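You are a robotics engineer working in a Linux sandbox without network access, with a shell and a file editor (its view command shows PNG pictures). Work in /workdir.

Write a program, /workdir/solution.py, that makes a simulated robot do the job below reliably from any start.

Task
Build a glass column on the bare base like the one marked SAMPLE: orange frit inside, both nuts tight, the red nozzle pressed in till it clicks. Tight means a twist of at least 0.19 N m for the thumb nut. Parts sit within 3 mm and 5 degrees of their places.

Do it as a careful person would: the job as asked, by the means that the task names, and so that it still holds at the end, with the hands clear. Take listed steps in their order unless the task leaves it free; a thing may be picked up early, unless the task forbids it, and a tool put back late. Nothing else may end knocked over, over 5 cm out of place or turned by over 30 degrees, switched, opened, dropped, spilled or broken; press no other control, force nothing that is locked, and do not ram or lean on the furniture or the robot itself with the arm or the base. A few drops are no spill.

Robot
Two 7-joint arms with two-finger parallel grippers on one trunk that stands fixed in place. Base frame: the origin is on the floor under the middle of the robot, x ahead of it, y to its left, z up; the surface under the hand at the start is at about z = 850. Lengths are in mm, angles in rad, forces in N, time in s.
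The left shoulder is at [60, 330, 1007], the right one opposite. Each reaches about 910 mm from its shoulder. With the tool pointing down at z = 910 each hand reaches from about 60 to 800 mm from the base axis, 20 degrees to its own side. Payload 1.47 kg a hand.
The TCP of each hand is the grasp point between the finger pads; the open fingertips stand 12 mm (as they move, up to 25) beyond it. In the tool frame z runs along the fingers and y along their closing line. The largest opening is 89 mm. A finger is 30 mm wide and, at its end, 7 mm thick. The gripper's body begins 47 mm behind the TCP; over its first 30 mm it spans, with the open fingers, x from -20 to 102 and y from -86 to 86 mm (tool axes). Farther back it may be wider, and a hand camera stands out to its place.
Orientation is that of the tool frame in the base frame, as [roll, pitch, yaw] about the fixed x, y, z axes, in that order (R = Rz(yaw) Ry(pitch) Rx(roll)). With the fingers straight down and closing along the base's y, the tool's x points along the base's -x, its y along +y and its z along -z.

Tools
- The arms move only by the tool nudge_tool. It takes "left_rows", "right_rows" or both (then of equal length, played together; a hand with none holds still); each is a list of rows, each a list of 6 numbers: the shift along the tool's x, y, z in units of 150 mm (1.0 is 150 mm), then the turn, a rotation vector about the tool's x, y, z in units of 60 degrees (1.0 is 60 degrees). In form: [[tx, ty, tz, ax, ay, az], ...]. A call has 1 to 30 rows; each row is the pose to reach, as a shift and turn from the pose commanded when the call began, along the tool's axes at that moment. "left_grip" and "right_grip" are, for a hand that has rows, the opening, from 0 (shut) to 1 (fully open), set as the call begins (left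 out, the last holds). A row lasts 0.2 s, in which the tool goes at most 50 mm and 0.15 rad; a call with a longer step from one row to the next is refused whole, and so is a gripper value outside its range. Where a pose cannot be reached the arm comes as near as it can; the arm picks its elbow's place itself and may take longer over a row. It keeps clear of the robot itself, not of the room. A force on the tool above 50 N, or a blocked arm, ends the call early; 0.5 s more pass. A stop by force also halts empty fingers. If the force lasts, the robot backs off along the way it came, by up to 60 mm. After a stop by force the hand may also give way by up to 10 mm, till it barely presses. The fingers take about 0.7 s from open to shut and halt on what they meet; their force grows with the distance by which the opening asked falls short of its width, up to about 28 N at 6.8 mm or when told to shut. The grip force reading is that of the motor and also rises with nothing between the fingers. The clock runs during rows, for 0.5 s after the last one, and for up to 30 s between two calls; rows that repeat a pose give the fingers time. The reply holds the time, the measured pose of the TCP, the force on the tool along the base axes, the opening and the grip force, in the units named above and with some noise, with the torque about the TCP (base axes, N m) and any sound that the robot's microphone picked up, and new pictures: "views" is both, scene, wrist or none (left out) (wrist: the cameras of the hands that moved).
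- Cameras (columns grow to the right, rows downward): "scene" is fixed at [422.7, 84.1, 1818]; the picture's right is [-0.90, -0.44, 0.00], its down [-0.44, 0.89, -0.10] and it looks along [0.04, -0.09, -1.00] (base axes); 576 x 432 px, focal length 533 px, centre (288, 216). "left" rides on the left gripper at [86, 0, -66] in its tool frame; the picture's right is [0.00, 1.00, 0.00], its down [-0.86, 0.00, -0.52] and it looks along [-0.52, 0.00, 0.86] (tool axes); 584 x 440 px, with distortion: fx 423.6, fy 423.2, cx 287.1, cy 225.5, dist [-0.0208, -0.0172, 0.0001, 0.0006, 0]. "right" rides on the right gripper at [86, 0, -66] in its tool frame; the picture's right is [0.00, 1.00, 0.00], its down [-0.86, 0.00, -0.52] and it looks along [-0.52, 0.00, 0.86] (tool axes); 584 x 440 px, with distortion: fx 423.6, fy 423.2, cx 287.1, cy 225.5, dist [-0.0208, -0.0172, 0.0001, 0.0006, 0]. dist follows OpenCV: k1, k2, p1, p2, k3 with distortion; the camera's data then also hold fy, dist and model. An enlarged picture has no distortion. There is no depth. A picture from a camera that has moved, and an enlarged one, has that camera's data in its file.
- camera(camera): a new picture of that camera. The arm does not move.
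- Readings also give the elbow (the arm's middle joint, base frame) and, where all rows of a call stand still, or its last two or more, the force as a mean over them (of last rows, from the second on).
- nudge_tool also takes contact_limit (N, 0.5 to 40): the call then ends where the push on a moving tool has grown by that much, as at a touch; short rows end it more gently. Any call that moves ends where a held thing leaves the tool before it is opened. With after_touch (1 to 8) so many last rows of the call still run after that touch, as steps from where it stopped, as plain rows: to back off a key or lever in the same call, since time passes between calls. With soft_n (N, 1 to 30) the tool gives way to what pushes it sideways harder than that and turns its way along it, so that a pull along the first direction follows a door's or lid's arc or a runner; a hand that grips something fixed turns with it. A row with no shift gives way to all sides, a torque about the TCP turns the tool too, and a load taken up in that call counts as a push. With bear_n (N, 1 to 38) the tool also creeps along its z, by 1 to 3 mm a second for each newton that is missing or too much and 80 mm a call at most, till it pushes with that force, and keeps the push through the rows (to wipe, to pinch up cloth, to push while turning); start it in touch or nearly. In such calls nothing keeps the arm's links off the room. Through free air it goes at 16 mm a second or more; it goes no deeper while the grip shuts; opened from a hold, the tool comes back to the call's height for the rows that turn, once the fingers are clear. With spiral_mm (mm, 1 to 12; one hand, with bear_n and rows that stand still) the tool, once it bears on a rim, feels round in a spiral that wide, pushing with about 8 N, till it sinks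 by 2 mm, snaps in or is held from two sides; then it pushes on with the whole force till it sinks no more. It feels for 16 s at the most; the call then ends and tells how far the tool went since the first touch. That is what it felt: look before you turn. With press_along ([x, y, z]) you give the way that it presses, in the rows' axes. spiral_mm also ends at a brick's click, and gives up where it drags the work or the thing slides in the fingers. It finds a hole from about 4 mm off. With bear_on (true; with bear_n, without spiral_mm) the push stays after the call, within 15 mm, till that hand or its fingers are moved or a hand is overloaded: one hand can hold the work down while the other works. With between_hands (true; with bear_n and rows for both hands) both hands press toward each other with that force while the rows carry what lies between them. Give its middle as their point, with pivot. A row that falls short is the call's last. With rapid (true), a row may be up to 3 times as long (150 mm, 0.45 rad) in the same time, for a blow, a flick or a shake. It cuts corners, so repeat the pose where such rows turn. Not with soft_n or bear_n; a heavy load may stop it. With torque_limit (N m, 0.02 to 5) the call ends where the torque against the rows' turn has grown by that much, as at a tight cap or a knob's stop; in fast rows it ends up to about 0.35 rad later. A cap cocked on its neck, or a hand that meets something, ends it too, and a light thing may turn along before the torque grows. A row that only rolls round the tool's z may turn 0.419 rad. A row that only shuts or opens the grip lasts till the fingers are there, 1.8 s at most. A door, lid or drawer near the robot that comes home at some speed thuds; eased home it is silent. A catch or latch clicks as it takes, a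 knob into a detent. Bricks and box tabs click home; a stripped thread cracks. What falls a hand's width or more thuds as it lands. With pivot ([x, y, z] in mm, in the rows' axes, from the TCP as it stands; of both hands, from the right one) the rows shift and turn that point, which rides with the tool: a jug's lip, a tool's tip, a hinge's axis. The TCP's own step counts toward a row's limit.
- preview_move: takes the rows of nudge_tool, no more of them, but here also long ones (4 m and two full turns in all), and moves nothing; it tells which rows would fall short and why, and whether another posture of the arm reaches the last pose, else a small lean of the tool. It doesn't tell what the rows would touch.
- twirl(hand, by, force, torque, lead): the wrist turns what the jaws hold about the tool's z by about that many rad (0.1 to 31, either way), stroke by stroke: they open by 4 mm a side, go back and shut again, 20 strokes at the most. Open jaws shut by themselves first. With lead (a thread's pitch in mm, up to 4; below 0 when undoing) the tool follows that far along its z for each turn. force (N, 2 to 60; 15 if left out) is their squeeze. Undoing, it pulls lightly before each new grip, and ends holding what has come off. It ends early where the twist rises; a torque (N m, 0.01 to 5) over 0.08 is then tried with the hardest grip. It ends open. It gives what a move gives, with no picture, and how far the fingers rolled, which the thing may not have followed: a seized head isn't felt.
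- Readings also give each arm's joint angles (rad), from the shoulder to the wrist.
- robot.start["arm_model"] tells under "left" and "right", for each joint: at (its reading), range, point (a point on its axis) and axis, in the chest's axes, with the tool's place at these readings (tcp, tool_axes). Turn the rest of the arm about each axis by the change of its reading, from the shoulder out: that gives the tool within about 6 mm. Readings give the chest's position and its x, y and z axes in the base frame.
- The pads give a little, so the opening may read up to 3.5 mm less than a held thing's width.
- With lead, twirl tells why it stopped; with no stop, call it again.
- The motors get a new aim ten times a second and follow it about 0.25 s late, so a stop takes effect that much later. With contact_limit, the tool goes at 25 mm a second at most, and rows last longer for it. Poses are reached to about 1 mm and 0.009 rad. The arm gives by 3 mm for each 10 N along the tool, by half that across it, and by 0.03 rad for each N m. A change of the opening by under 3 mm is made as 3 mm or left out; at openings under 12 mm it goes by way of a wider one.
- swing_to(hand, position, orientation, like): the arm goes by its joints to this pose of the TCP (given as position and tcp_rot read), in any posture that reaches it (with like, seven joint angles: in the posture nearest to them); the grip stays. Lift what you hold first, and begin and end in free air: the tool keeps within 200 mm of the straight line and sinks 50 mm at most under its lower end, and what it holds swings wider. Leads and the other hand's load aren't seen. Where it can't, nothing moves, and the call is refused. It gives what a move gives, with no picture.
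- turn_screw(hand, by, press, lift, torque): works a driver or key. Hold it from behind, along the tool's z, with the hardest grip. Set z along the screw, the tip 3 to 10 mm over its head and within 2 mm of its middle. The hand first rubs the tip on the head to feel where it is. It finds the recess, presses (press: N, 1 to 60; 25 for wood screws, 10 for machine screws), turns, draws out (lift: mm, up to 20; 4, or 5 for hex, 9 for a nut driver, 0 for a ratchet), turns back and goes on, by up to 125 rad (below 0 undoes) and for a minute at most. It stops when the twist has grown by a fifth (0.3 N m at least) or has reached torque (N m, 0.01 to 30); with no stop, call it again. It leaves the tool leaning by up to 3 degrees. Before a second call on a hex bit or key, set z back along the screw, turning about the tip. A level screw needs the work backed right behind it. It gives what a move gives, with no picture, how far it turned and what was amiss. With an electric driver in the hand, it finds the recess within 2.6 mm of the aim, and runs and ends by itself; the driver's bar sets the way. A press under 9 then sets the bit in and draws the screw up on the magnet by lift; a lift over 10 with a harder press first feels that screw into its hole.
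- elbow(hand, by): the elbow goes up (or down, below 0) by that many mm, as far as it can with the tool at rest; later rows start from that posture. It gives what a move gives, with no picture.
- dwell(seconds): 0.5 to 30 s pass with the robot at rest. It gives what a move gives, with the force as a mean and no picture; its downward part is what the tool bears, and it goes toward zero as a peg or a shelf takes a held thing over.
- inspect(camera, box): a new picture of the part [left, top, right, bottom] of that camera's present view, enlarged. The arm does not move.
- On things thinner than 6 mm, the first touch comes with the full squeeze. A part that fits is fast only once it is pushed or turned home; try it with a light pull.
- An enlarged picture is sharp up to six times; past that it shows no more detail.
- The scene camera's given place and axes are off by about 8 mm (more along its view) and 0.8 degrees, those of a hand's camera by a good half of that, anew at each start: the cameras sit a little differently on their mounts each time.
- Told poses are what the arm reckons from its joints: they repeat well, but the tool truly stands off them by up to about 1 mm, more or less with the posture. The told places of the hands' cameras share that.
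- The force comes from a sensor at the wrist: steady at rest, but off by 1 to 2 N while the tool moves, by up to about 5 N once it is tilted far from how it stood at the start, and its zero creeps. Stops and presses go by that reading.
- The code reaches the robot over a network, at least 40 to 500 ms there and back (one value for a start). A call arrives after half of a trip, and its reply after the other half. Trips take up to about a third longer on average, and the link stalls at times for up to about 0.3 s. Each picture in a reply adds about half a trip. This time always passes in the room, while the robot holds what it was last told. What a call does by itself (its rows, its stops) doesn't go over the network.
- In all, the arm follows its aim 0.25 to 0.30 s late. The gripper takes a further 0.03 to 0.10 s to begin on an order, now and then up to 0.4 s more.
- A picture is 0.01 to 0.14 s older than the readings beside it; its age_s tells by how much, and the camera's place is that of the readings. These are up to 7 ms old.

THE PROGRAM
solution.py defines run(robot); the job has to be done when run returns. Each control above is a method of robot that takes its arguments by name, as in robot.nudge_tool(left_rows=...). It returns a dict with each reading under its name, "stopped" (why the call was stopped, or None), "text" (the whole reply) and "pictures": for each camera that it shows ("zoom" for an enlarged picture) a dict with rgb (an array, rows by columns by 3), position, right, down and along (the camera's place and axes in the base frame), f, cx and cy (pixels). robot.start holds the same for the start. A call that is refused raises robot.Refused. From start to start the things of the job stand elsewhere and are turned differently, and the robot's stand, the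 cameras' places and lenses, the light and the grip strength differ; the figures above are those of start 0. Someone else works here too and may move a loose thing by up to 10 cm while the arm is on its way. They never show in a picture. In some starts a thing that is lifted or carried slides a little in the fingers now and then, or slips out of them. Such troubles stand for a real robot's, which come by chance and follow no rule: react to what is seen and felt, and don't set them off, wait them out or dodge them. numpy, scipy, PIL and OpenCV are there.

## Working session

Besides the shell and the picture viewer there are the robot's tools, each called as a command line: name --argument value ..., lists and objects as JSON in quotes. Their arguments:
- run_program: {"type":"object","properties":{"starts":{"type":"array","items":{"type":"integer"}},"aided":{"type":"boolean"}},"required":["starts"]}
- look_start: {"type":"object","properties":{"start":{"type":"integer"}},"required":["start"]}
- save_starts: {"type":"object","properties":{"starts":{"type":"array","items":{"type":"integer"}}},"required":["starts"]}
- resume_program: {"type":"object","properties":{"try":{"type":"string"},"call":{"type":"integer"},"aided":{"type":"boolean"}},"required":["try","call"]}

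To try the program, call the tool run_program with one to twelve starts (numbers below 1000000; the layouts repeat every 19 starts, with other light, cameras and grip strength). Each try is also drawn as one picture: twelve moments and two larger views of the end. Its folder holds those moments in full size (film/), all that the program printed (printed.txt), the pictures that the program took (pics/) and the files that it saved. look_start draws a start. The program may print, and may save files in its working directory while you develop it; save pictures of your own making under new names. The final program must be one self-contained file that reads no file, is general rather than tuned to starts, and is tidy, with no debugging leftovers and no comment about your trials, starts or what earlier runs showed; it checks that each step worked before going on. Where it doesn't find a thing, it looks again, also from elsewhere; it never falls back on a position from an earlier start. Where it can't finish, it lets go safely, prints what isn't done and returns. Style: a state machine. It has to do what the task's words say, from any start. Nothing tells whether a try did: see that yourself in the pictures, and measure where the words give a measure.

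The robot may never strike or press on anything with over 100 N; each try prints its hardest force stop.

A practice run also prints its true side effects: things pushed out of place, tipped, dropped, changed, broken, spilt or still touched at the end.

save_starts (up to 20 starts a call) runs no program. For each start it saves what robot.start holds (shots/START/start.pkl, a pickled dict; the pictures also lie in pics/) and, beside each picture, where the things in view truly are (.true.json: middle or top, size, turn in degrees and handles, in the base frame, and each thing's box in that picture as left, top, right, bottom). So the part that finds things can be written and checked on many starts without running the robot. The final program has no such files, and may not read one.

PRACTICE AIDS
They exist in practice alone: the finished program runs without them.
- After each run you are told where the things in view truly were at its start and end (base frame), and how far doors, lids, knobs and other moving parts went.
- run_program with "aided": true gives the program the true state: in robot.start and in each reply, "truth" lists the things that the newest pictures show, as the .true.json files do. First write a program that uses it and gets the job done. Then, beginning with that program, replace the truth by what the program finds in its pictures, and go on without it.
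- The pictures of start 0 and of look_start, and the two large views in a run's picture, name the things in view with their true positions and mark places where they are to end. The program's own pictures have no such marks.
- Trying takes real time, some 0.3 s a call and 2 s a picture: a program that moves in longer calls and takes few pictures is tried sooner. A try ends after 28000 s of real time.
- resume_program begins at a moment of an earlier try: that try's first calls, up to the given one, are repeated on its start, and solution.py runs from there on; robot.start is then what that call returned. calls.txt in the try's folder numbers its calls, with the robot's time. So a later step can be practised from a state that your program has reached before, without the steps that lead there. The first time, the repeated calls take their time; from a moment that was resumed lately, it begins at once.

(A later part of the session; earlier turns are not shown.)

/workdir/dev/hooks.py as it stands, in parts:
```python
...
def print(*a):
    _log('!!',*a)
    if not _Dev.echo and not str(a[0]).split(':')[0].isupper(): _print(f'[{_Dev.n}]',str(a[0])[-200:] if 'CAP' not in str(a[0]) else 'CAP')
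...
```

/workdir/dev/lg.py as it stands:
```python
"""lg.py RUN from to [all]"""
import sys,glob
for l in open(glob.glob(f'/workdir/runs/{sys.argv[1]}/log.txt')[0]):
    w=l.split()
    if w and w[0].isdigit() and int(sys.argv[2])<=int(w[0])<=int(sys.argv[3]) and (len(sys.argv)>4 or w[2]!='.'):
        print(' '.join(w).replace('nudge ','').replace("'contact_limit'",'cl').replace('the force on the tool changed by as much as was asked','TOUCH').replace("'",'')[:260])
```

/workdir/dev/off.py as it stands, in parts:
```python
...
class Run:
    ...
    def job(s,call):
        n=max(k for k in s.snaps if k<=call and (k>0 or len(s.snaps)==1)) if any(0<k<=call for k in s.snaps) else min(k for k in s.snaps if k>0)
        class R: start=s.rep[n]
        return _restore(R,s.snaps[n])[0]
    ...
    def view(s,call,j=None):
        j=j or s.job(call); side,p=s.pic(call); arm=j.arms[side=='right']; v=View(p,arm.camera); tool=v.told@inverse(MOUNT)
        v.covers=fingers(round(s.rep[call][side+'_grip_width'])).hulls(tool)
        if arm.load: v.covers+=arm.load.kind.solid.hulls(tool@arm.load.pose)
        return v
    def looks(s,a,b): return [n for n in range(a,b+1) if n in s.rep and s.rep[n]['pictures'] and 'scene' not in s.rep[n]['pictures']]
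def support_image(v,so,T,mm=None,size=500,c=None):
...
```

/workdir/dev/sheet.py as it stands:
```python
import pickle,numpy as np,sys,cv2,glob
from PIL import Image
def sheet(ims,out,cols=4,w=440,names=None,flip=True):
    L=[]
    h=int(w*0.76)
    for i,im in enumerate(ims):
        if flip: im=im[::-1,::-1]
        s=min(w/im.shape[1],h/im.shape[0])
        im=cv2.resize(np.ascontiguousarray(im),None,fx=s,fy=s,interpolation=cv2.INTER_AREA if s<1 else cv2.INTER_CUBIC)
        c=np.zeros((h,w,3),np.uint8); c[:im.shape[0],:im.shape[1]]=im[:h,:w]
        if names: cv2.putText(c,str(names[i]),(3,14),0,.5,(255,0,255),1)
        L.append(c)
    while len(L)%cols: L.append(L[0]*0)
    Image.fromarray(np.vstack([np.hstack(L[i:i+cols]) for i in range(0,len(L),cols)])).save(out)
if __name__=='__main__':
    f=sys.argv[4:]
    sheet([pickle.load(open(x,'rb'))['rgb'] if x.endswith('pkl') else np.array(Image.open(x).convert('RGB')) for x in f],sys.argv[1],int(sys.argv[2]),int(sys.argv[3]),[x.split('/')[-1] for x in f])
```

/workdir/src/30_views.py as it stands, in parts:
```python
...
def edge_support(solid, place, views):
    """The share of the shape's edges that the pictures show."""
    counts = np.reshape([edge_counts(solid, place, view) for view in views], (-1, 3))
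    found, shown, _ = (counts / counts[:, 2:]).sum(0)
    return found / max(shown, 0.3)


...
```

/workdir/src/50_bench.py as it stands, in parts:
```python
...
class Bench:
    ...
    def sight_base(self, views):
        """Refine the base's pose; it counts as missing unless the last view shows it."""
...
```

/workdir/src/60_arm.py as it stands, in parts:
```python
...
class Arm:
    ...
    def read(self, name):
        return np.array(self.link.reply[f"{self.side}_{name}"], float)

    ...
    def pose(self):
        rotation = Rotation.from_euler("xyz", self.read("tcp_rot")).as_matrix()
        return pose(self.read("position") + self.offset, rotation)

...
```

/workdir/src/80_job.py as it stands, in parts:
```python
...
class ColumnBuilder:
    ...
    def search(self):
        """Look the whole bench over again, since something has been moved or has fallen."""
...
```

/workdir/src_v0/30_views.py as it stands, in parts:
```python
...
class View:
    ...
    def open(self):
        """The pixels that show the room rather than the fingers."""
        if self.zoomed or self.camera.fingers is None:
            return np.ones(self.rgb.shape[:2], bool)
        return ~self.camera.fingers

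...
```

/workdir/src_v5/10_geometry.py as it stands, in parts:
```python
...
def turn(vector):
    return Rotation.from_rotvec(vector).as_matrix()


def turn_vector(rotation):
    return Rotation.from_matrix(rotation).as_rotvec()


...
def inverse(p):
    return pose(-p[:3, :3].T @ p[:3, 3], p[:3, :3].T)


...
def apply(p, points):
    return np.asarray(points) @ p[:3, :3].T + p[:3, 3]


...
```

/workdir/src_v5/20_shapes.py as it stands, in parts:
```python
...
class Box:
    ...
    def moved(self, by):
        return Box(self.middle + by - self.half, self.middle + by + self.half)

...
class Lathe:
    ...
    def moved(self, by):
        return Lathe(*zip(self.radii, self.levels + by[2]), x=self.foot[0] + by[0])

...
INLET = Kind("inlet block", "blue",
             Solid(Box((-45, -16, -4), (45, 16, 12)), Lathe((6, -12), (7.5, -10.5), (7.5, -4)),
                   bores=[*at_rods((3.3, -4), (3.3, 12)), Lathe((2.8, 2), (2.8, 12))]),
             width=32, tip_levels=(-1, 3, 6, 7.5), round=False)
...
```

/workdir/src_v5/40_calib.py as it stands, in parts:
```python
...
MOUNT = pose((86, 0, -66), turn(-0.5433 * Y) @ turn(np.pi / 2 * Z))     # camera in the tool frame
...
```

```bash
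cd /workdir && cat > /tmp/a.py <<'E'
exec(open('/workdir/dev/off.py').read())
np.set_printoptions(precision=1)
def fit(R,side,N):
    A=[];b=[]
    for n in N:
        d=R.rep[n]
        if side not in d['pictures']: continue
        p=d['pictures'][side]; C=pose(p['position'],turn(turn_vector(np.c_[p['right'],p['down'],p['along']])))@inverse(MOUNT)
        A.append(np.c_[C[:3,:3],np.eye(3)]); b.append(C[:3,3]-d[side+'_position'])
    A=np.vstack(A); b=np.concatenate(b); x=np.linalg.lstsq(A,b,rcond=None)[0]; return x,(A@x-b).std().round(2)
for f in sorted(glob.glob('/workdir/runs/033*')+glob.glob('/workdir/runs/031*')[:5]):
    R=Run(f.split('/')[-1])
    print(f[-7:],*[y for s in('left','right') for y in fit(R,s,R.looks(1,999))],'|',*[fit(R,s,R.looks(1,999)[:16])[0][:3] for s in ('left','right')])
E
python3 /tmp/a.py; python3 - <<'E'
import pickle
r,_=pickle.load(open('/workdir/runs/033_start74/rec.pkl','rb')); d=r[0][3]; print([k for k in d], d['pictures']['right'].keys())
E
```

```text
start40 [ 0.4 -0.  -0.2 -0.3 -1.   0.5] 0.15 [ 0.4 -0.  -0.   1.1 -0.3  0.3] 0.14 | [0.3 0.  0.1] [ 0.3 -0.  -0. ]
start48 [ 0.4  0.1 -0.2 -0.4 -1.1  0.5] 0.16 [ 0.4  0.1 -0.4  1.  -0.6 -0.1] 0.16 | [ 0.5  0.2 -0.8] [0.3 0.1 0.2]
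start50 [ 0.4 -0.1 -0.2  0.3 -1.4  0.6] 0.14 [ 0.4 -0.1 -0.3  1.3  0.2 -0. ] 0.16 | [ 0.3 -0.1  0. ] [ 0.4  0.  -0.2]
start52 [ 0.4 -0.1 -0.3 -1.2 -0.4  0.4] 0.18 [ 0.4 -0.1 -0.2  0.3 -1.3  0. ] 0.16 | [ 0.3 -0.1 -0.2] [ 0.5 -0.  -0.2]
start56 [ 0.4 -0.1  0.  -0.7 -1.1  0.6] 0.13 [ 0.4 -0.  -0.4  0.8 -0.6 -0.1] 0.15 | [ 0.4 -0.1  0. ] [ 0.4  0.  -0. ]
start58 [ 0.4 -0.1 -0.   1.1 -0.5  0.6] 0.14 [ 0.4 -0.1 -0.2  0.4  1.   0.1] 0.17 | [ 0.3 -0.1 -0.1] [ 0.6 -0.  -0.7]
start59 [ 0.5 -0.  -0.3  0.2 -1.   0.4] 0.14 [ 0.4 -0.  -0.1  1.1  0.1  0.2] 0.16 | [ 0.4  0.  -0.4] [ 0.5 -0.  -0.1]
start60 [ 0.4  0.1 -0.2 -0.5  0.9  0.5] 0.13 [ 0.4  0.1 -0.2 -0.9 -0.4  0.1] 0.15 | [ 0.5  0.1 -0.1] [ 0.4  0.1 -0.1]
start61 [ 0.4 -0.   0.1 -1.1 -0.5  0.8] 0.17 [ 0.4 -0.  -0.2  0.3 -1.1  0.1] 0.15 | [ 0.4 -0.1  0.5] [ 0.3 -0.1  0.3]
start63 [ 0.4  0.  -0.1 -1.5  0.4  0.7] 0.14 [ 0.4  0.1 -0.2 -0.4 -1.5  0.1] 0.16 | [ 0.5  0.  -0.9] [ 0.4  0.  -0.3]
start64 [ 0.5  0.2 -0.4 -0.8  0.8  0.4] 0.16 [ 0.4  0.1 -0.2 -0.7 -0.8  0. ] 0.16 | [ 0.5  0.  -0.2] [ 0.4  0.1 -0.5]
start65 [ 0.4 -0.1 -0.3  0.4 -1.3  0.5] 0.17 [ 0.4 -0.1 -0.1  1.2  0.2  0.2] 0.16 | [ 0.5 -0.1 -0.4] [ 0.7 -0.1 -0.8]
start66 [ 0.3  0.  -0.  -0.9 -0.9  0.7] 0.16 [ 0.4  0.  -0.1  0.8 -0.9  0.2] 0.15 | [ 0.2 -0.1  0.4] [0.4 0.  0. ]
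start67 [ 0.4  0.  -0.1  1.1 -0.4  0.6] 0.16 [ 0.4  0.  -0.3  0.5  1.1  0. ] 0.15 | [ 0.5 -0.1 -0.5] [ 0.4 -0.  -0.1]
start74 [ 0.4 -0.1 -0.3  0.3  1.3  0.5] 0.15 [-2.7 -0.1  5.  -1.2  0.4  0.1] 0.15 | [ 0.3 -0.1 -0. ] [-2.6 -0.1  4.6]
start75 [ 0.3 -0.   0.2  1.  -0.3  0.9] 0.13 [ 0.4 -0.2 -0.2  0.4  1.1  0.1] 0.14 | [ 0.3 -0.   0.2] [ 0.4 -0.  -0.3]
['stopped', 'text', 'clock', 'left_position', 'left_tcp_rot', 'left_ft_force', 'left_wrist_torque', 'left_grip_width', 'left_grasp_force', 'left_joint angles', 'left_elbow', 'right_position', 'right_tcp_rot', 'right_ft_force', 'right_wrist_torque', 'right_grip_width', 'right_grasp_force', 'right_joint angles', 'right_elbow', 'chest position', 'chest axes', 'truth', 'arm_model', 'pictures'] dict_keys(['position', 'right', 'down', 'along', 'f', 'cx', 'cy', 'fy', 'dist', 'model', 'age_s'])
```

save_starts --starts '[74,63]'

```text
shots/74: start.pkl, pics/000_scene.true.json, pics/000_right.true.json, pics/000_left.true.json
shots/63: start.pkl, pics/000_scene.true.json, pics/000_right.true.json, pics/000_left.true.json
```

```bash
cd /workdir && python3 dev/lg.py 033_start74 254 332 a | grep -v "swing\|views\| base " | cut -c1-190 | tail -24; echo; python3 dev/lg.py 033_start74 378 490 a | grep -v "swing\|views\|cl: 5" | cut -c1-190
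```

```text
265 592 . r 1 p [571.1, -139.1, 1066.9] F [0.6, -0.4, -1.0] Mz 0.1 w 41.6 0.0
304 661 . r 1 p [619.1, -247.8, 1167.6] F [0.2, -0.4, -1.1] Mz 0.02 w 41.6 0.0
311 672 PLAN 0
311 672 plan left seal ring direct pitch 60 [-13.8 0. 21.9]
311 672 PICK 0
316 715 . l 4 {left_grip: 0.47} p [576.8, -128.7, 1044.7] F [0.2, 0.0, 0.4] Mz -0.03 w 42.0 0.0
317 716 part seal ring [ 578.9 -127. 872.5] tilt 0.0 s 0.49 raw 0.49 err [-0.1 0. -2.5] ttilt 147
318 718 . l 1 p [577.5, -128.5, 1052.8] F [0.2, 0.0, 0.3] Mz -0.03 w 42.0 0.2
319 719 . l 1 p [577.0, -130.5, 1060.2] F [0.3, -0.3, 0.2] Mz -0.03 w 42.0 0.0
322 728 . l 13 {cl: 5} p [568.3, -135.1, 929.1] F [0.0, -0.3, 0.4] Mz 0.02 w 42.0 0.1
323 729 part seal ring [ 579.3 -124.8 872.8] tilt 0.0 s 0.45 raw 0.45 err [ 0.3 2.2 -2.2] ttilt 147
324 731 . l 3 {cl: 5} p [568.2, -132.3, 904.5] F [-0.1, 0.0, 0.3] Mz -0.05 w 42.0 0.2
325 733 . l 7 {cl: 3.0} p [568.4, -132.9, 895.7] F [-0.1, -0.2, 0.3] Mz -0.02 w 42.0 0.2
326 735 . l 4 {left_grip: 0.28} p [568.8, -134.6, 896.4] F [2.7, -3.8, -0.3] Mz 0.0 w 26.8 4.4
327 736 . l 4 {cl: 5} p [568.3, -134.2, 900.3] F [0.3, -0.6, 0.0] Mz 0.02 w 24.9 0.3 row 2 (left hand): TOUCH
327 736 !! PICK: the left hand was stopped in row 2 (left hand): TOUCH; the commanded pose now lies on the rows line, as far along as the tool got
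327 736 RECOVER 0
328 740 . l 13 p [568.4, -132.3, 1053.1] F [0.0, 0.1, 0.5] Mz -0.03 w 24.9 0.1
329 741 hand seal ring [-14.8 0. 23.3] moved [ 0. 0. -0.] pitch 0.0 s 0.04 err [ 2.6 0.4 161.1] ttilt 180
329 741 !! RECOVER: the seal ring is not in the fingers
329 741 RECOVER 0
329 741 PLAN 0
329 741 SEARCH 0
330 743 . l 1 p [568.5, -133.5, 1059.2] F [-0.2, 0.0, 0.5] Mz -0.05 w 24.9 0.1

380 860 . l 1 {left_grip: 0.36} p [574.5, -125.7, 1051.3] F [0.2, 0.0, 0.0] Mz -0.03 w 31.9 0.0
381 861 part seal ring [ 576.6 -125.2 869.4] tilt 0.0 s 0.62 raw 0.62 err [-0.4 -0.2 1.4] ttilt 180
382 863 . l 1 p [574.5, -126.2, 1067.7] F [0.1, 0.2, 0.0] Mz -0.04 w 31.9 0.1
386 874 part seal ring [ 577.1 -124.6 867.4] tilt 0.0 s 0.77 raw 0.77 err [ 0.1 0.4 -0.6] ttilt 180
388 878 . l 7 {cl: 3.0} p [585.9, -111.9, 885.9] F [0.8, -0.2, 0.2] Mz -0.14 w 31.9 0.0
389 880 . l 4 {left_grip: 0.28} p [585.9, -111.8, 886.1] F [0.7, 0.1, 0.6] Mz -0.11 w 26.4 3.0
391 884 hand seal ring [-14.4 0. 21.4] moved [-0.1 0. -0. ] pitch -0.2 s 0.67 err [ 0.8 0.6 -0.1] ttilt 180
391 884 PLAN 0
391 884 plan left seal ring direct pitch 75 [-14.4 0. 21.4]
391 884 INSERT 0
392 887 . l 11 p [585.8, -111.4, 1046.8] F [0.6, -0.1, -0.2] Mz -0.1 w 26.4 3.0
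393 890 . l 9 p [555.9, -156.6, 1060.1] F [0.6, -0.1, 0.2] Mz -0.1 w 26.4 2.9
395 894 . l 9 p [549.6, -177.7, 1057.5] F [0.7, -0.2, -0.1] Mz -0.07 w 26.0 2.8
397 898 . l 9 p [554.1, -205.5, 1052.3] F [0.4, -0.1, 0.2] Mz -0.04 w 26.0 3.6
400 904 . l 12 p [541.9, -293.8, 940.8] F [0.5, -0.1, 0.3] Mz -0.05 w 26.0 2.5
402 906 hand seal ring [-14.4 0. 21. ] moved [-0. -0. -0.3] pitch -0.7 s 0.63 err [-0.6 0.7 -0.4] ttilt 118
402 906 part outlet block [ 552.1 -249.3 866. ] tilt 0.0 s 0.65 raw 0.65 err [0.1 0.7 0. ] ttilt 0
403 910 . l 11 p [557.0, -237.0, 1005.4] F [0.5, 0.1, 0.3] Mz -0.03 w 26.0 3.1
405 914 . l 10 p [566.3, -196.2, 1061.0] F [0.3, 0.0, 0.1] Mz -0.02 w 26.0 2.6
407 918 . l 9 p [571.6, -183.6, 1061.4] F [0.2, -0.2, 0.3] Mz 0.0 w 26.0 3.0
409 923 . l 9 p [566.1, -202.2, 1053.4] F [0.2, -0.3, 0.1] Mz 0.01 w 26.0 2.7
411 927 . l 12 p [534.6, -248.3, 940.7] F [0.4, -0.1, 0.4] Mz -0.01 w 26.0 3.3
414 932 hand seal ring [-14.3 -0.1 21. ] moved [ 0.1 -0.1 -0. ] pitch -0.4 s 0.64 err [ 1.3 0.9 -1.5] ttilt 179
414 932 part outlet block [ 552.1 -249.3 866. ] tilt 0.0 s 0.65 raw 0.65 err [0.1 0.7 0. ] ttilt 0
417 937 . l 6 {cl: 3.0} p [535.5, -248.6, 902.0] F [0.5, 0.1, 0.4] Mz -0.02 w 26.0 2.6 row 6 (left hand): TOUCH
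418 941 . l 4 {bear_n: 6, spiral_mm: 3} p [535.0, -249.8, 885.3] F [0.1, 0.0, 1.2] Mz 0.02 w 27.9 5.9 row 4 (left hand): it sank and bears again, or is held from two sides { since the first 
419 942 . l 1 {left_grip: 0.47} p [534.9, -249.8, 885.2] F [0.3, -0.2, 0.5] Mz 0.01 w 42.0 0.0
421 948 . l 12 p [535.4, -249.3, 1062.0] F [0.2, -0.3, 0.1] Mz 0.03 w 42.0 0.0
421 948 CHECK 0
422 949 . l 2 p [536.4, -250.7, 1086.1] F [0.2, -0.1, 0.1] Mz 0.0 w 42.5 0.1
425 955 . l 1 {left_grip: 1.0} p [515.9, -142.7, 1083.9] F [0.4, -0.1, 0.3] Mz -0.03 w 88.9 0.1
428 960 part outlet block [ 551.9 -251.4 866. ] tilt 0.0 s 0.61 raw 0.61 err [-0.1 -0.4 0. ] ttilt 0
428 960 check seal ring [ 551.6 -252. 869.2] tilt 0.0 s 0.65 off [-0.2 -0.6 -0.8] err [ 0.6 -0. -0.8] ttilt 180
428 960 PLAN 0
428 960 plan right outlet block direct pitch 0 [ 0. -0. 16.6]
428 960 PICK 0
435 976 . r 1 {right_grip: 0.52} p [552.1, -251.3, 1049.0] F [0.2, 0.1, -1.1] Mz -0.02 w 45.5 0.0
436 977 part outlet block [ 549. -251.7 866. ] tilt 0.0 s 0.53 raw 0.53 err [-3. -0.7 -0. ] ttilt 0
437 979 . r 1 p [551.5, -251.4, 1052.9] F [0.7, 0.0, -1.0] Mz -0.03 w 45.5 0.0
440 987 part outlet block [ 551.1 -251.7 866. ] tilt 0.0 s 0.50 raw 0.50 err [-0.9 -0.7 -0. ] ttilt 0
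445 996 . r 19 {cl: 3.0} p [554.3, -253.4, 887.4] F [0.6, 0.4, -0.9] Mz -0.02 w 45.5 0.1
446 998 . r 4 {right_grip: 0.28} p [554.4, -253.4, 887.9] F [0.9, 0.2, -0.2] Mz -0.01 w 31.9 17.7
448 1002 hand outlet block [-0.1 -0. 19.4] moved [-0.5 -0. 2.4] pitch 0.6 s 0.45 err [-1.4 0.3 -2.7] ttilt 0
448 1002 PLAN 0
448 1002 plan right outlet block direct pitch -1 [-0.1 -0. 19.4]
448 1002 INSERT 0
449 1005 . r 7 p [554.9, -253.3, 997.8] F [0.5, 0.4, -1.7] Mz -0.03 w 31.9 18.1
450 1008 . r 11 p [547.2, -185.3, 1065.0] F [0.8, 0.2, -1.9] Mz -0.03 w 31.9 18.1
452 1012 . r 9 p [523.5, -122.7, 1064.5] F [0.5, -0.3, -1.8] Mz -0.02 w 31.9 18.4
455 1015 . r 1 p [519.1, -121.9, 1066.0] F [0.5, -0.1, -1.8] Mz -0.02 w 31.9 18.0
456 1018 . r 9 p [606.2, -92.6, 1065.9] F [0.4, -0.1, -2.2] Mz -0.02 w 31.9 18.8
458 1020 hand outlet block [-0.1 0. 19.4] moved [-0. 0. -0.] pitch 0.0 s 0.45 err [-1. 0.5 -2.6] ttilt 0
458 1020 base 2 base [ 563.1 -111.1 857. ] tilt 0.0 s 0.36 yaw 105.7 err [-0.9 -3.1 0. ] ttilt 0
459 1022 . r 1 p [605.7, -96.2, 1065.4] F [0.6, 0.2, -1.2] Mz -0.01 w 29.9 10.5
460 1025 . r 9 p [563.0, -107.9, 1065.1] F [0.6, 0.1, -1.3] Mz -0.03 w 27.3 5.9 {heard: thud}
463 1028 hand outlet block [ 0.3 -0.1 31.1] moved [ 0.4 -0.1 11.6] pitch 18.1 s 0.23 err [-77.7 -17.9 153.6] ttilt 90
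463 1028 !! INSERT: the outlet block is not in the fingers
463 1028 RECOVER 0
463 1028 PLAN 0
463 1028 SEARCH 0
489 1076 !! SEARCH: the right hand was stopped (right hand): the held thing left the tool; the commanded pose is now the measured one
489 1076 RECOVER 0
489 1076 PLAN 0
489 1076 SEARCH 0
```

```bash
cd /workdir && python3 dev/lg.py 033_start67 622 660 a | grep -v "swing\|views" | cut -c1-250; echo; python3 dev/lg.py 033_start59 617 626 a | grep -v "swing\|views" | cut -c1-150;  python3 dev/lg.py 033_start67 715 746 a | grep -v "swing\|views" | cut -c1-190 | awk 'NR<6 || NR>16'
```

```text
623 1390 hand nozzle [-0.2 -0.1 21.5] moved [-0. 0. -0.1] pitch 0.1 s 0.57 err [ 0.5 -0.1 0.2] ttilt 0
623 1390 base 2 base [506.3 -73.8 856.4] tilt 0.0 s 0.50 yaw 42.5 err [ 0.3 0.2 -0.6] ttilt 0
624 1393 . l 9 p [504.7, -73.0, 1060.2] F [0.4, -0.8, -0.9] Mz 0.01 w 13.7 15.5
626 1396 . l 3 {cl: 5} p [504.7, -73.3, 1034.8] F [0.8, -0.5, -0.4] Mz 0.02 w 13.7 15.8
627 1396 hand nozzle [-0.2 -0.1 21.4] moved [-0. -0. -0.1] pitch -0.3 s 0.59 err [ 1. -0. -0.2] ttilt 0
627 1396 base 3 base [506.2 -73.7 856.3] tilt 0.0 s 0.50 yaw 42.5 err [ 0.2 0.3 -0.7] ttilt 0
628 1398 . l 1 {cl: 5} p [504.8, -73.6, 1028.9] F [0.2, -1.3, -0.1] Mz 0.03 w 13.7 15.8
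629 1399 . l 1 {cl: 5} p [505.0, -73.4, 1028.8] F [0.4, -1.3, -0.9] Mz 0.02 w 13.7 15.7
630 1401 . l 7 {cl: 3.0} p [504.7, -73.2, 1024.3] F [0.4, -1.1, 0.3] Mz 0.01 w 13.7 16.0 row 6 (left hand): TOUCH
631 1418 . l 4 {bear_n: 6, spiral_mm: 3} p [504.9, -73.2, 1020.7] F [0.3, -0.7, 5.8] Mz 0.02 w 13.7 16.6 { since the first touch: [0.3, -0.1, -2.1]}
632 1420 . l 5 {cl: 4} p [504.9, -73.2, 1020.5] F [-0.5, 0.2, 1.4] Mz 0.02 w 13.7 16.5 row 4 (left hand): TOUCH
633 1421 . l 5 {cl: 6} p [504.9, -73.3, 1020.7] F [0.7, -1.2, 1.2] Mz 0.02 w 13.7 16.0 row 5 (left hand): TOUCH
634 1422 . l 2 p [505.0, -73.2, 1020.7] F [2.4, -3.2, 1.5] Mz 0.02 w 13.7 15.9
635 1423 . l 2 p [505.0, -73.2, 1020.7] F [1.9, -2.8, 3.0] Mz 0.01 w 13.7 16.1
636 1424 . l 2 p [505.1, -73.3, 1020.6] F [0.5, -1.0, 4.8] Mz 0.02 w 13.7 16.2
637 1426 . l 2 p [505.1, -73.3, 1020.6] F [0.1, -0.5, 6.1] Mz 0.01 w 13.7 16.1
638 1427 . l 2 p [505.2, -73.5, 1020.6] F [-0.2, -0.3, 7.4] Mz 0.01 w 13.7 16.0
639 1428 . l 2 p [505.0, -73.2, 1020.5] F [0.2, -0.8, 8.3] Mz 0.01 w 13.7 16.1
640 1429 . l 2 p [505.0, -73.2, 1020.5] F [0.1, -0.9, 8.2] Mz 0.01 w 13.7 16.2
641 1430 . l 2 p [505.0, -73.1, 1020.3] F [0.3, -1.1, 9.0] Mz 0.02 w 13.7 16.1
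642 1431 . l 2 p [504.9, -73.2, 1020.0] F [0.0, -1.0, 10.1] Mz 0.01 w 13.7 15.5
643 1432 . l 2 p [504.9, -73.2, 1020.0] F [0.1, -0.9, 10.3] Mz 0.01 w 13.7 16.0
644 1433 . l 2 p [504.9, -73.2, 1019.7] F [-0.2, -0.8, 11.4] Mz 0.01 w 13.7 16.1
645 1434 . l 2 p [505.1, -73.0, 1019.3] F [-0.4, -0.4, 12.7] Mz 0.01 w 13.7 15.8
646 1435 . l 2 p [505.1, -73.0, 1019.2] F [-0.5, -0.3, 12.8] Mz 0.01 w 13.7 16.3
647 1436 . l 2 p [504.9, -73.1, 1015.5] F [0.0, -1.5, 9.5] Mz 0.02 w 13.7 15.6 {heard: snap}
648 1437 . l 2 p [504.8, -73.0, 1015.7] F [0.9, -2.4, 6.6] Mz 0.02 w 13.7 15.8
649 1439 . l 1 {left_grip: 0.2} p [504.9, -73.0, 1016.2] F [0.6, -1.3, 0.1] Mz -0.01 w 15.2 0.0
650 1441 . l 4 {cl: 5} p [504.9, -72.9, 1016.3] F [1.9, -2.6, -0.9] Mz 0.01 w 15.2 0.0 row 2 (left hand): TOUCH
650 1441 !! INSERT: the left hand was stopped in row 2 (left hand): TOUCH; the commanded pose now lies on the rows line, as far along as the tool got
650 1441 RECOVER 7
651 1442 . l 3 p [504.4, -72.0, 1044.5] F [0.5, -0.8, -13.4] Mz 0.01 w 15.2 0.0
651 1442 PLAN 7
651 1442 CHECK 7
652 1443 . l 1 p [505.0, -72.0, 1050.3] F [0.8, -0.8, -13.9] Mz 0.01 w 15.2 0.0
655 1449 . l 1 {left_grip: 1.0} p [468.8, -22.7, 1069.7] F [1.1, -0.1, -1.7] Mz -0.06 w 88.5 0.1
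657 1451 . l 1 p [467.9, -21.4, 1083.9] F [1.2, -0.2, -1.5] Mz -0.05 w 88.5 0.0
659 1454 base 2 base [499.4 -79.2 857. ] tilt 0.0 s 0.00 yaw 51.7 err [-12.6 1.8 -0. ] ttilt 0
659 1454 !! CHECK: the base is not where it was
659 1454 RECOVER 7
659 1454 PLAN 7
659 1454 SEARCH 7

617 1300 . r 2 p [561.2, -381.9, 1020.6] F [-1.5, 0.5, 8.9] Mz 0.02 w 14.0 19.4
618 1301 . r 2 p [560.8, -381.9, 1020.3] F [-0.5, 0.5, 9.8] Mz 0.02 w 14.0 18.8
619 1302 . r 2 p [560.8, -381.6, 1020.0] F [-1.1, -0.3, 11.2] Mz 0.02 w 14.0 19.4
620 1303 . r 2 p [560.6, -381.7, 1019.9] F [-0.7, 0.4, 11.5] Mz 0.02 w 14.0 19.1
621 1304 . r 2 p [560.9, -381.5, 1019.5] F [-1.7, 0.0, 12.6] Mz 0.02 w 14.0 19.4
622 1305 . r 2 p [560.9, -381.6, 1015.8] F [-0.7, 0.5, 9.2] Mz 0.03 w 14.0 19.5 {heard: snap}
623 1306 . r 2 p [560.8, -381.7, 1016.0] F [1.1, 0.5, 5.7] Mz 0.02 w 14.0 19.1
624 1308 . r 1 {right_grip: 0.2} p [560.6, -381.8, 1016.5] F [-0.5, 0.2, -0.2] Mz 0.0 w 16.8 0.1
625 1310 . r 4 {cl: 5} p [560.1, -381.6, 1019.1] F [0.1, 0.2, 1.8] Mz 0.01 w 17.6 0.1 row 2 (right hand): TOUCH
625 1310 !! INSERT: the right hand was stopped in row 2 (right hand): TOUCH; the commanded pose now lies on the rows line, as far along as the tool go
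625 1310 RECOVER 7
626 1311 . r 3 p [559.3, -381.7, 1049.7] F [-0.3, 0.1, -0.5] Mz 0.01 w 18.0 0.1
626 1311 PLAN 7
626 1311 CHECK 7
715 1548 . r 2 p [510.9, -80.2, 1037.6] F [0.1, 0.7, 5.6] Mz -0.01 w 0.0 20.1
716 1549 . r 2 p [511.2, -80.2, 1037.5] F [0.4, 0.5, 6.9] Mz -0.01 w 0.0 20.1
717 1550 . r 2 p [510.8, -80.5, 1037.3] F [0.1, 0.6, 7.6] Mz -0.01 w 0.0 20.4
718 1551 . r 2 p [511.6, -80.6, 1036.2] F [0.3, 0.5, 7.9] Mz -0.02 w 0.0 19.7
719 1552 . r 2 p [510.7, -79.8, 1036.0] F [-0.1, 0.3, 7.8] Mz -0.02 w 0.0 19.9
731 1565 . r 2 p [510.4, -79.0, 1034.7] F [-0.5, 0.1, 21.3] Mz -0.01 w 0.0 20.4
732 1566 . r 2 p [510.2, -79.1, 1034.6] F [-0.3, 0.2, 22.2] Mz -0.03 w 0.0 19.4
733 1567 . r 2 p [510.2, -79.1, 1034.6] F [-0.2, 0.1, 22.2] Mz -0.03 w 0.0 20.4
734 1568 . r 2 p [510.2, -79.1, 1034.6] F [-0.6, 0.1, 23.5] Mz -0.03 w 0.0 19.7
735 1569 . r 2 p [510.3, -79.0, 1034.5] F [-0.5, 0.1, 24.7] Mz -0.02 w 0.0 20.3
736 1570 . r 2 p [510.1, -78.7, 1034.5] F [-0.3, -0.1, 25.6] Mz -0.03 w 0.0 20.2
737 1577 . r 30 {bear_n: 18} p [509.7, -79.1, 1034.7] F [1.3, 0.4, 18.2] Mz -0.03 w 0.0 20.7
738 1584 . r 30 {bear_n: 18} p [509.4, -79.2, 1034.7] F [1.3, 0.8, 16.8] Mz -0.02 w 0.0 19.0
739 1585 . r 4 p [507.5, -79.1, 1051.9] F [0.6, 0.4, -0.2] Mz -0.03 w 0.0 20.7
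739 1585 !! PRESS: the right hand fell short of a pose
739 1585 RECOVER 7
739 1585 PLAN 7
739 1585 CHECK 7
741 1588 . r 1 {right_grip: 1.0} p [529.1, -78.2, 1091.9] F [0.7, 0.8, -0.3] Mz -0.02 w 88.5 0.1
744 1592 base 2 base [511.8 -79.8 856.5] tilt 0.0 s 0.34 yaw 91.4 err [-0.2 1.2 -0.5] ttilt 0
744 1592 check nozzle [512.2 -79.9 996.3] tilt 0.0 s 0.73 off [-0.1 -0.4 0.4] err [0.2 1.1 0.3] ttilt 1
744 1592 PLAN 8
744 1592 FINISH 8
746 1596 !! The column is built.
```

```bash
cd /workdir && python3 dev/lg.py 033_start64 330 358 | cut -c1-190; python3 dev/lg.py 033_start64 400 420 | cut -c1-150 | head -5; python3 dev/lg.py 033_start75 345 372 a | grep -v "swing\|views" | cut -c1-190;  grep -h "^.\{10\} base [23]" runs/03[13]*/log.txt | python3 -c "
import sys,re,numpy as np
s=[float(re.search(r' s (\S+)',l).group(1)) for l in sys.stdin]; print(len(s),np.sort(s)[:30])"; cat > /tmp/a.py <<'E'
exec(open('/workdir/dev/off.py').read())
R=Run('033_start64'); j=R.job(356); V=[R.view(k,j) for k in R.looks(0,357)[-2:]]; b=j.bench; P=b.base.pose.copy()
b.sight_base(V); so=INLET.solid.moved(120*Z)
print([edge_support(so,b.base.pose,[v]) for v in V])
sheet([support_image(v,so,b.base.pose,70,c=apply(P,120*Z)) for v in V],'/tmp/s.png',2,500)
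E
python3 /tmp/a.py
```

```text
332 742 hand thumb nut [-11.5 -0. 24.6] moved [ 0.1 -0. -0.6] pitch 0.2 s 0.67 err [0.3 1.8 0.3] ttilt 0
332 742 PLAN 6
332 742 plan left thumb nut direct pitch 20 [-11.5 -0. 24.6]
332 742 INSERT 6
339 757 hand thumb nut [-11.6 0. 24.7] moved [-0. 0. 0.] pitch -0.4 s 0.67 err [0.2 1.7 0.6] ttilt 10
339 757 base 2 base [ 624. -104.9 858.2] tilt 0.0 s 0.50 yaw 97.0 err [-0. 1.1 1.2] ttilt 0
343 763 hand thumb nut [-11.5 -0. 24.6] moved [ 0. -0. -0.1] pitch 0.1 s 0.65 err [-0. 1.1 0.3] ttilt 0
343 763 base 3 base [ 623.8 -104.7 858. ] tilt 0.0 s 0.41 yaw 96.8 err [-0.2 1.3 1. ] ttilt 0
351 775 CHECK 6
357 783 base 2 base [ 624.8 -103.9 857.8] tilt 0.0 s 0.00 yaw 97.4 err [0.8 2.1 0.8] ttilt 0
357 783 !! CHECK: the base is not where it was
357 783 RECOVER 6
357 783 PLAN 6
357 783 SEARCH 6
404 860 base 6 base [ 622.4 -105. 856.7] tilt 0.0 s 0.52 yaw 97.2 err [-1.6 1. -0.3] ttilt 0
404 860 stock level 850.0 edge 410.0 | base [ 622.4 -105. 856.7] tilt 0.0 s 0.52 | base [ 648.8 -369.8 855.4] tilt 0.0 s 0.57 | parts board [601. 115.
404 860 PLAN 6
404 860 CHECK 6
410 876 base 2 base [ 623.1 -104.7 856.6] tilt 0.0 s 0.50 yaw 97.1 err [-0.9 1.3 -0.4] ttilt 0
345 806 . r 6 {cl: 4} p [362.9, -433.4, 1022.9] F [0.1, -0.9, -0.2] Mz -0.01 w 23.2 22.5 row 5 (right hand): TOUCH
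346 807 . r 1 {right_grip: 0.44} p [362.9, -433.4, 1022.9] F [0.3, -0.7, -0.2] Mz -0.02 w 39.6 0.0
347 809 . r 4 {cl: 5} p [363.1, -433.3, 1057.9] F [0.0, -0.6, -0.5] Mz -0.02 w 39.6 0.1
347 809 CHECK 6
349 813 . r 1 {right_grip: 1.0} p [410.3, -427.6, 1097.9] F [-0.1, -0.6, -0.6] Mz -0.02 w 88.8 0.0
352 817 base 2 base [ 396.1 -437.9 856.2] tilt 0.0 s 0.45 yaw 169.9 err [ 0.1 1.1 -0.8] ttilt 0
352 817 check thumb nut [ 362.4 -431.9 1002. ] tilt 0.0 s 0.80 off [1.2 0. 0.1] err [ 0.4 1.1 -1. ] ttilt 0
352 817 SCREW 6
354 821 . r 4 {right_grip: 0.4} p [363.5, -432.2, 1037.9] F [0.3, -0.3, -0.8] Mz -0.02 w 35.5 0.0
355 822 . r 2 {cl: 5} p [363.5, -433.8, 1023.4] F [0.1, -0.6, -0.3] Mz -0.02 w 35.5 0.0
356 876 . twirl r 0 {by: 17.0, lead: 1.0} p [356.9, -429.5, 1022.3] F [0.3, -0.4, -0.5] Mz -0.02 w 37.9 0.1 {fingers rolled: 17.0, strokes: 6}
357 878 . r 3 p [357.0, -429.7, 1049.1] F [0.3, -0.7, -0.6] Mz -0.03 w 37.9 0.1
360 886 . r 4 {right_grip: 0.4} p [363.6, -432.4, 1050.5] F [0.0, -0.3, -0.7] Mz -0.02 w 34.8 0.0
361 888 . r 3 {cl: 5} p [362.7, -432.8, 1031.2] F [-1.0, 0.2, -1.5] Mz -0.03 w 35.2 0.8 row 3 (right hand): TOUCH
361 888 !! SCREW: the right hand was stopped in row 3 (right hand): TOUCH; the commanded pose now lies on the rows line, as far along as the tool got
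361 888 RECOVER 6
362 889 . r 2 p [362.8, -432.8, 1049.6] F [-0.1, -0.2, -0.5] Mz -0.02 w 34.8 0.0
362 889 PLAN 6
362 889 CHECK 6
364 892 . r 1 {right_grip: 1.0} p [410.4, -427.7, 1097.9] F [-0.1, -0.3, -0.6] Mz -0.03 w 88.8 0.0
367 896 base 2 base [ 391. -436.1 856.3] tilt 0.0 s 0.42 yaw 167.0 err [ 0. 1.9 -0.7] ttilt 0
367 896 check thumb nut [ 357.8 -428.3 999.7] tilt 0.0 s 0.78 off [ 1.1 -0.1 -2.3] err [-0.2 1.7 -0.3] ttilt 0
367 896 SCREW 6
369 900 . r 4 {right_grip: 0.4} p [358.9, -428.5, 1037.8] F [0.1, -0.3, -0.5] Mz -0.02 w 35.5 0.2
370 902 . r 2 {cl: 5} p [358.7, -430.2, 1021.8] F [-0.3, -0.5, -0.6] Mz -0.02 w 35.5 0.0
371 954 . twirl r 0 {by: 17.0, lead: 1.0} p [352.6, -423.7, 1020.5] F [-0.2, -0.3, -0.6] Mz -0.02 w 35.2 0.0 {fingers rolled: 17.0, strokes: 6}
372 956 . r 3 p [352.5, -424.4, 1048.5] F [-0.2, -0.6, -0.5] Mz -0.02 w 35.2 0.1
372 956 PLAN 6
372 956 CHECK 6
623 [0.   0.   0.27 0.28 0.28 0.29 0.29 0.29 0.3  0.3  0.3  0.3  0.31 0.31
 0.31 0.32 0.33 0.33 0.33 0.33 0.34 0.34 0.34 0.34 0.34 0.35 0.35 0.35
 0.35 0.35]
[np.float64(0.4882743275991266), np.float64(0.22603394442515518)]
```

View /tmp/s.png

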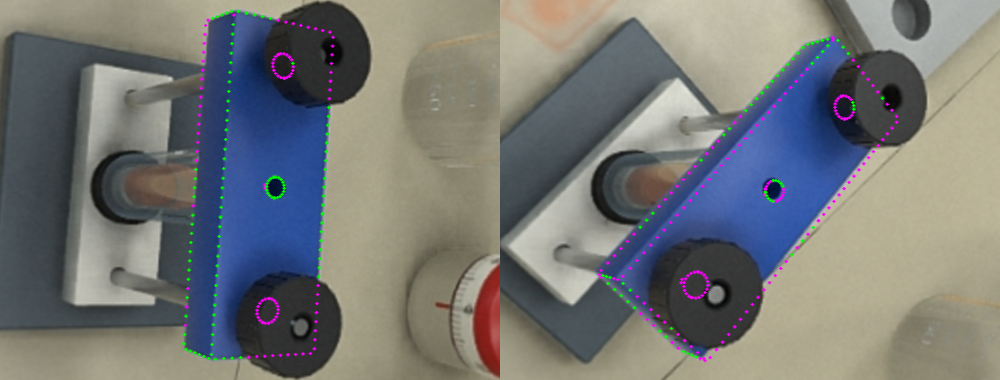

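```bash
cd /workdir && grep -n "MOUNT\|covers" src/*.py dev/hooks.py dev/off.py dev/common.py | cut -c1-190; grep -n "def lay_aside\|def carry\|carrying_height" src/*.py
```

```text
src/30_views.py:51:    def __init__(self, picture, camera, covers=()):
src/30_views.py:53:        self.covers = covers        # hulls of what is in the way: the fingers and their load
src/30_views.py:89:        return np.pad(~self.silhouette(self.covers, 7)[3:-3, 3:-3], 3)
src/40_calib.py:7:MOUNT = pose((86, 0, -66), turn(-0.5433 * Y) @ turn(np.pi / 2 * Z))     # camera in the tool frame
src/40_calib.py:28:                 **dict(zip(("right", "down", "along", "position"), MOUNT[:3].T))}, camera)
src/40_calib.py:35:    camera.correction = inverse(MOUNT) @ inverse(tool) @ MOUNT
src/45_near.py:31:    tool, solid, views = view.told @ inverse(MOUNT), load.kind.solid, [view.uncovered()]
src/60_arm.py:36:    return camera @ inverse(MOUNT)
src/60_arm.py:292:        tool = view.told @ inverse(MOUNT)
src/60_arm.py:294:        view.covers = fingers(round(self.opening)).hulls(tool)
src/60_arm.py:296:            view.covers += self.load.kind.solid.hulls(tool @ self.load.pose)
src/80_job.py:109:            lambda tool: 15 * others.hides(target, (tool @ MOUNT)[:3, 3]))
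dev/hooks.py:50:    r=_fih(load,view,*a); d=step_between(load.pose,r.pose); _log(' hand',r.kind.name,r.middle,'moved',d[:3],f'pitch {d[4]/DEG:.1f} s {r.score:.2f}',_err(r.kind,apply(view.tol
dev/off.py:16:        j=j or s.job(call); side,p=s.pic(call); arm=j.arms[side=='right']; v=View(p,arm.camera); tool=v.told@inverse(MOUNT)
dev/off.py:17:        v.covers=fingers(round(s.rep[call][side+'_grip_width'])).hulls(tool)
dev/off.py:18:        if arm.load: v.covers+=arm.load.kind.solid.hulls(tool@arm.load.pose)
dev/common.py:13:        if v.side!='scene': v.covers=fingers(88.9).hulls(v.told@inverse(MOUNT))
src/50_bench.py:44:    def carrying_height(self):
src/50_bench.py:70:        floor = self.carrying_height[self.cells(points)] if carrying else self.ceiling
src/60_arm.py:234:    def carry(self, posture):
src/80_job.py:147:    def lay_aside(self):
```

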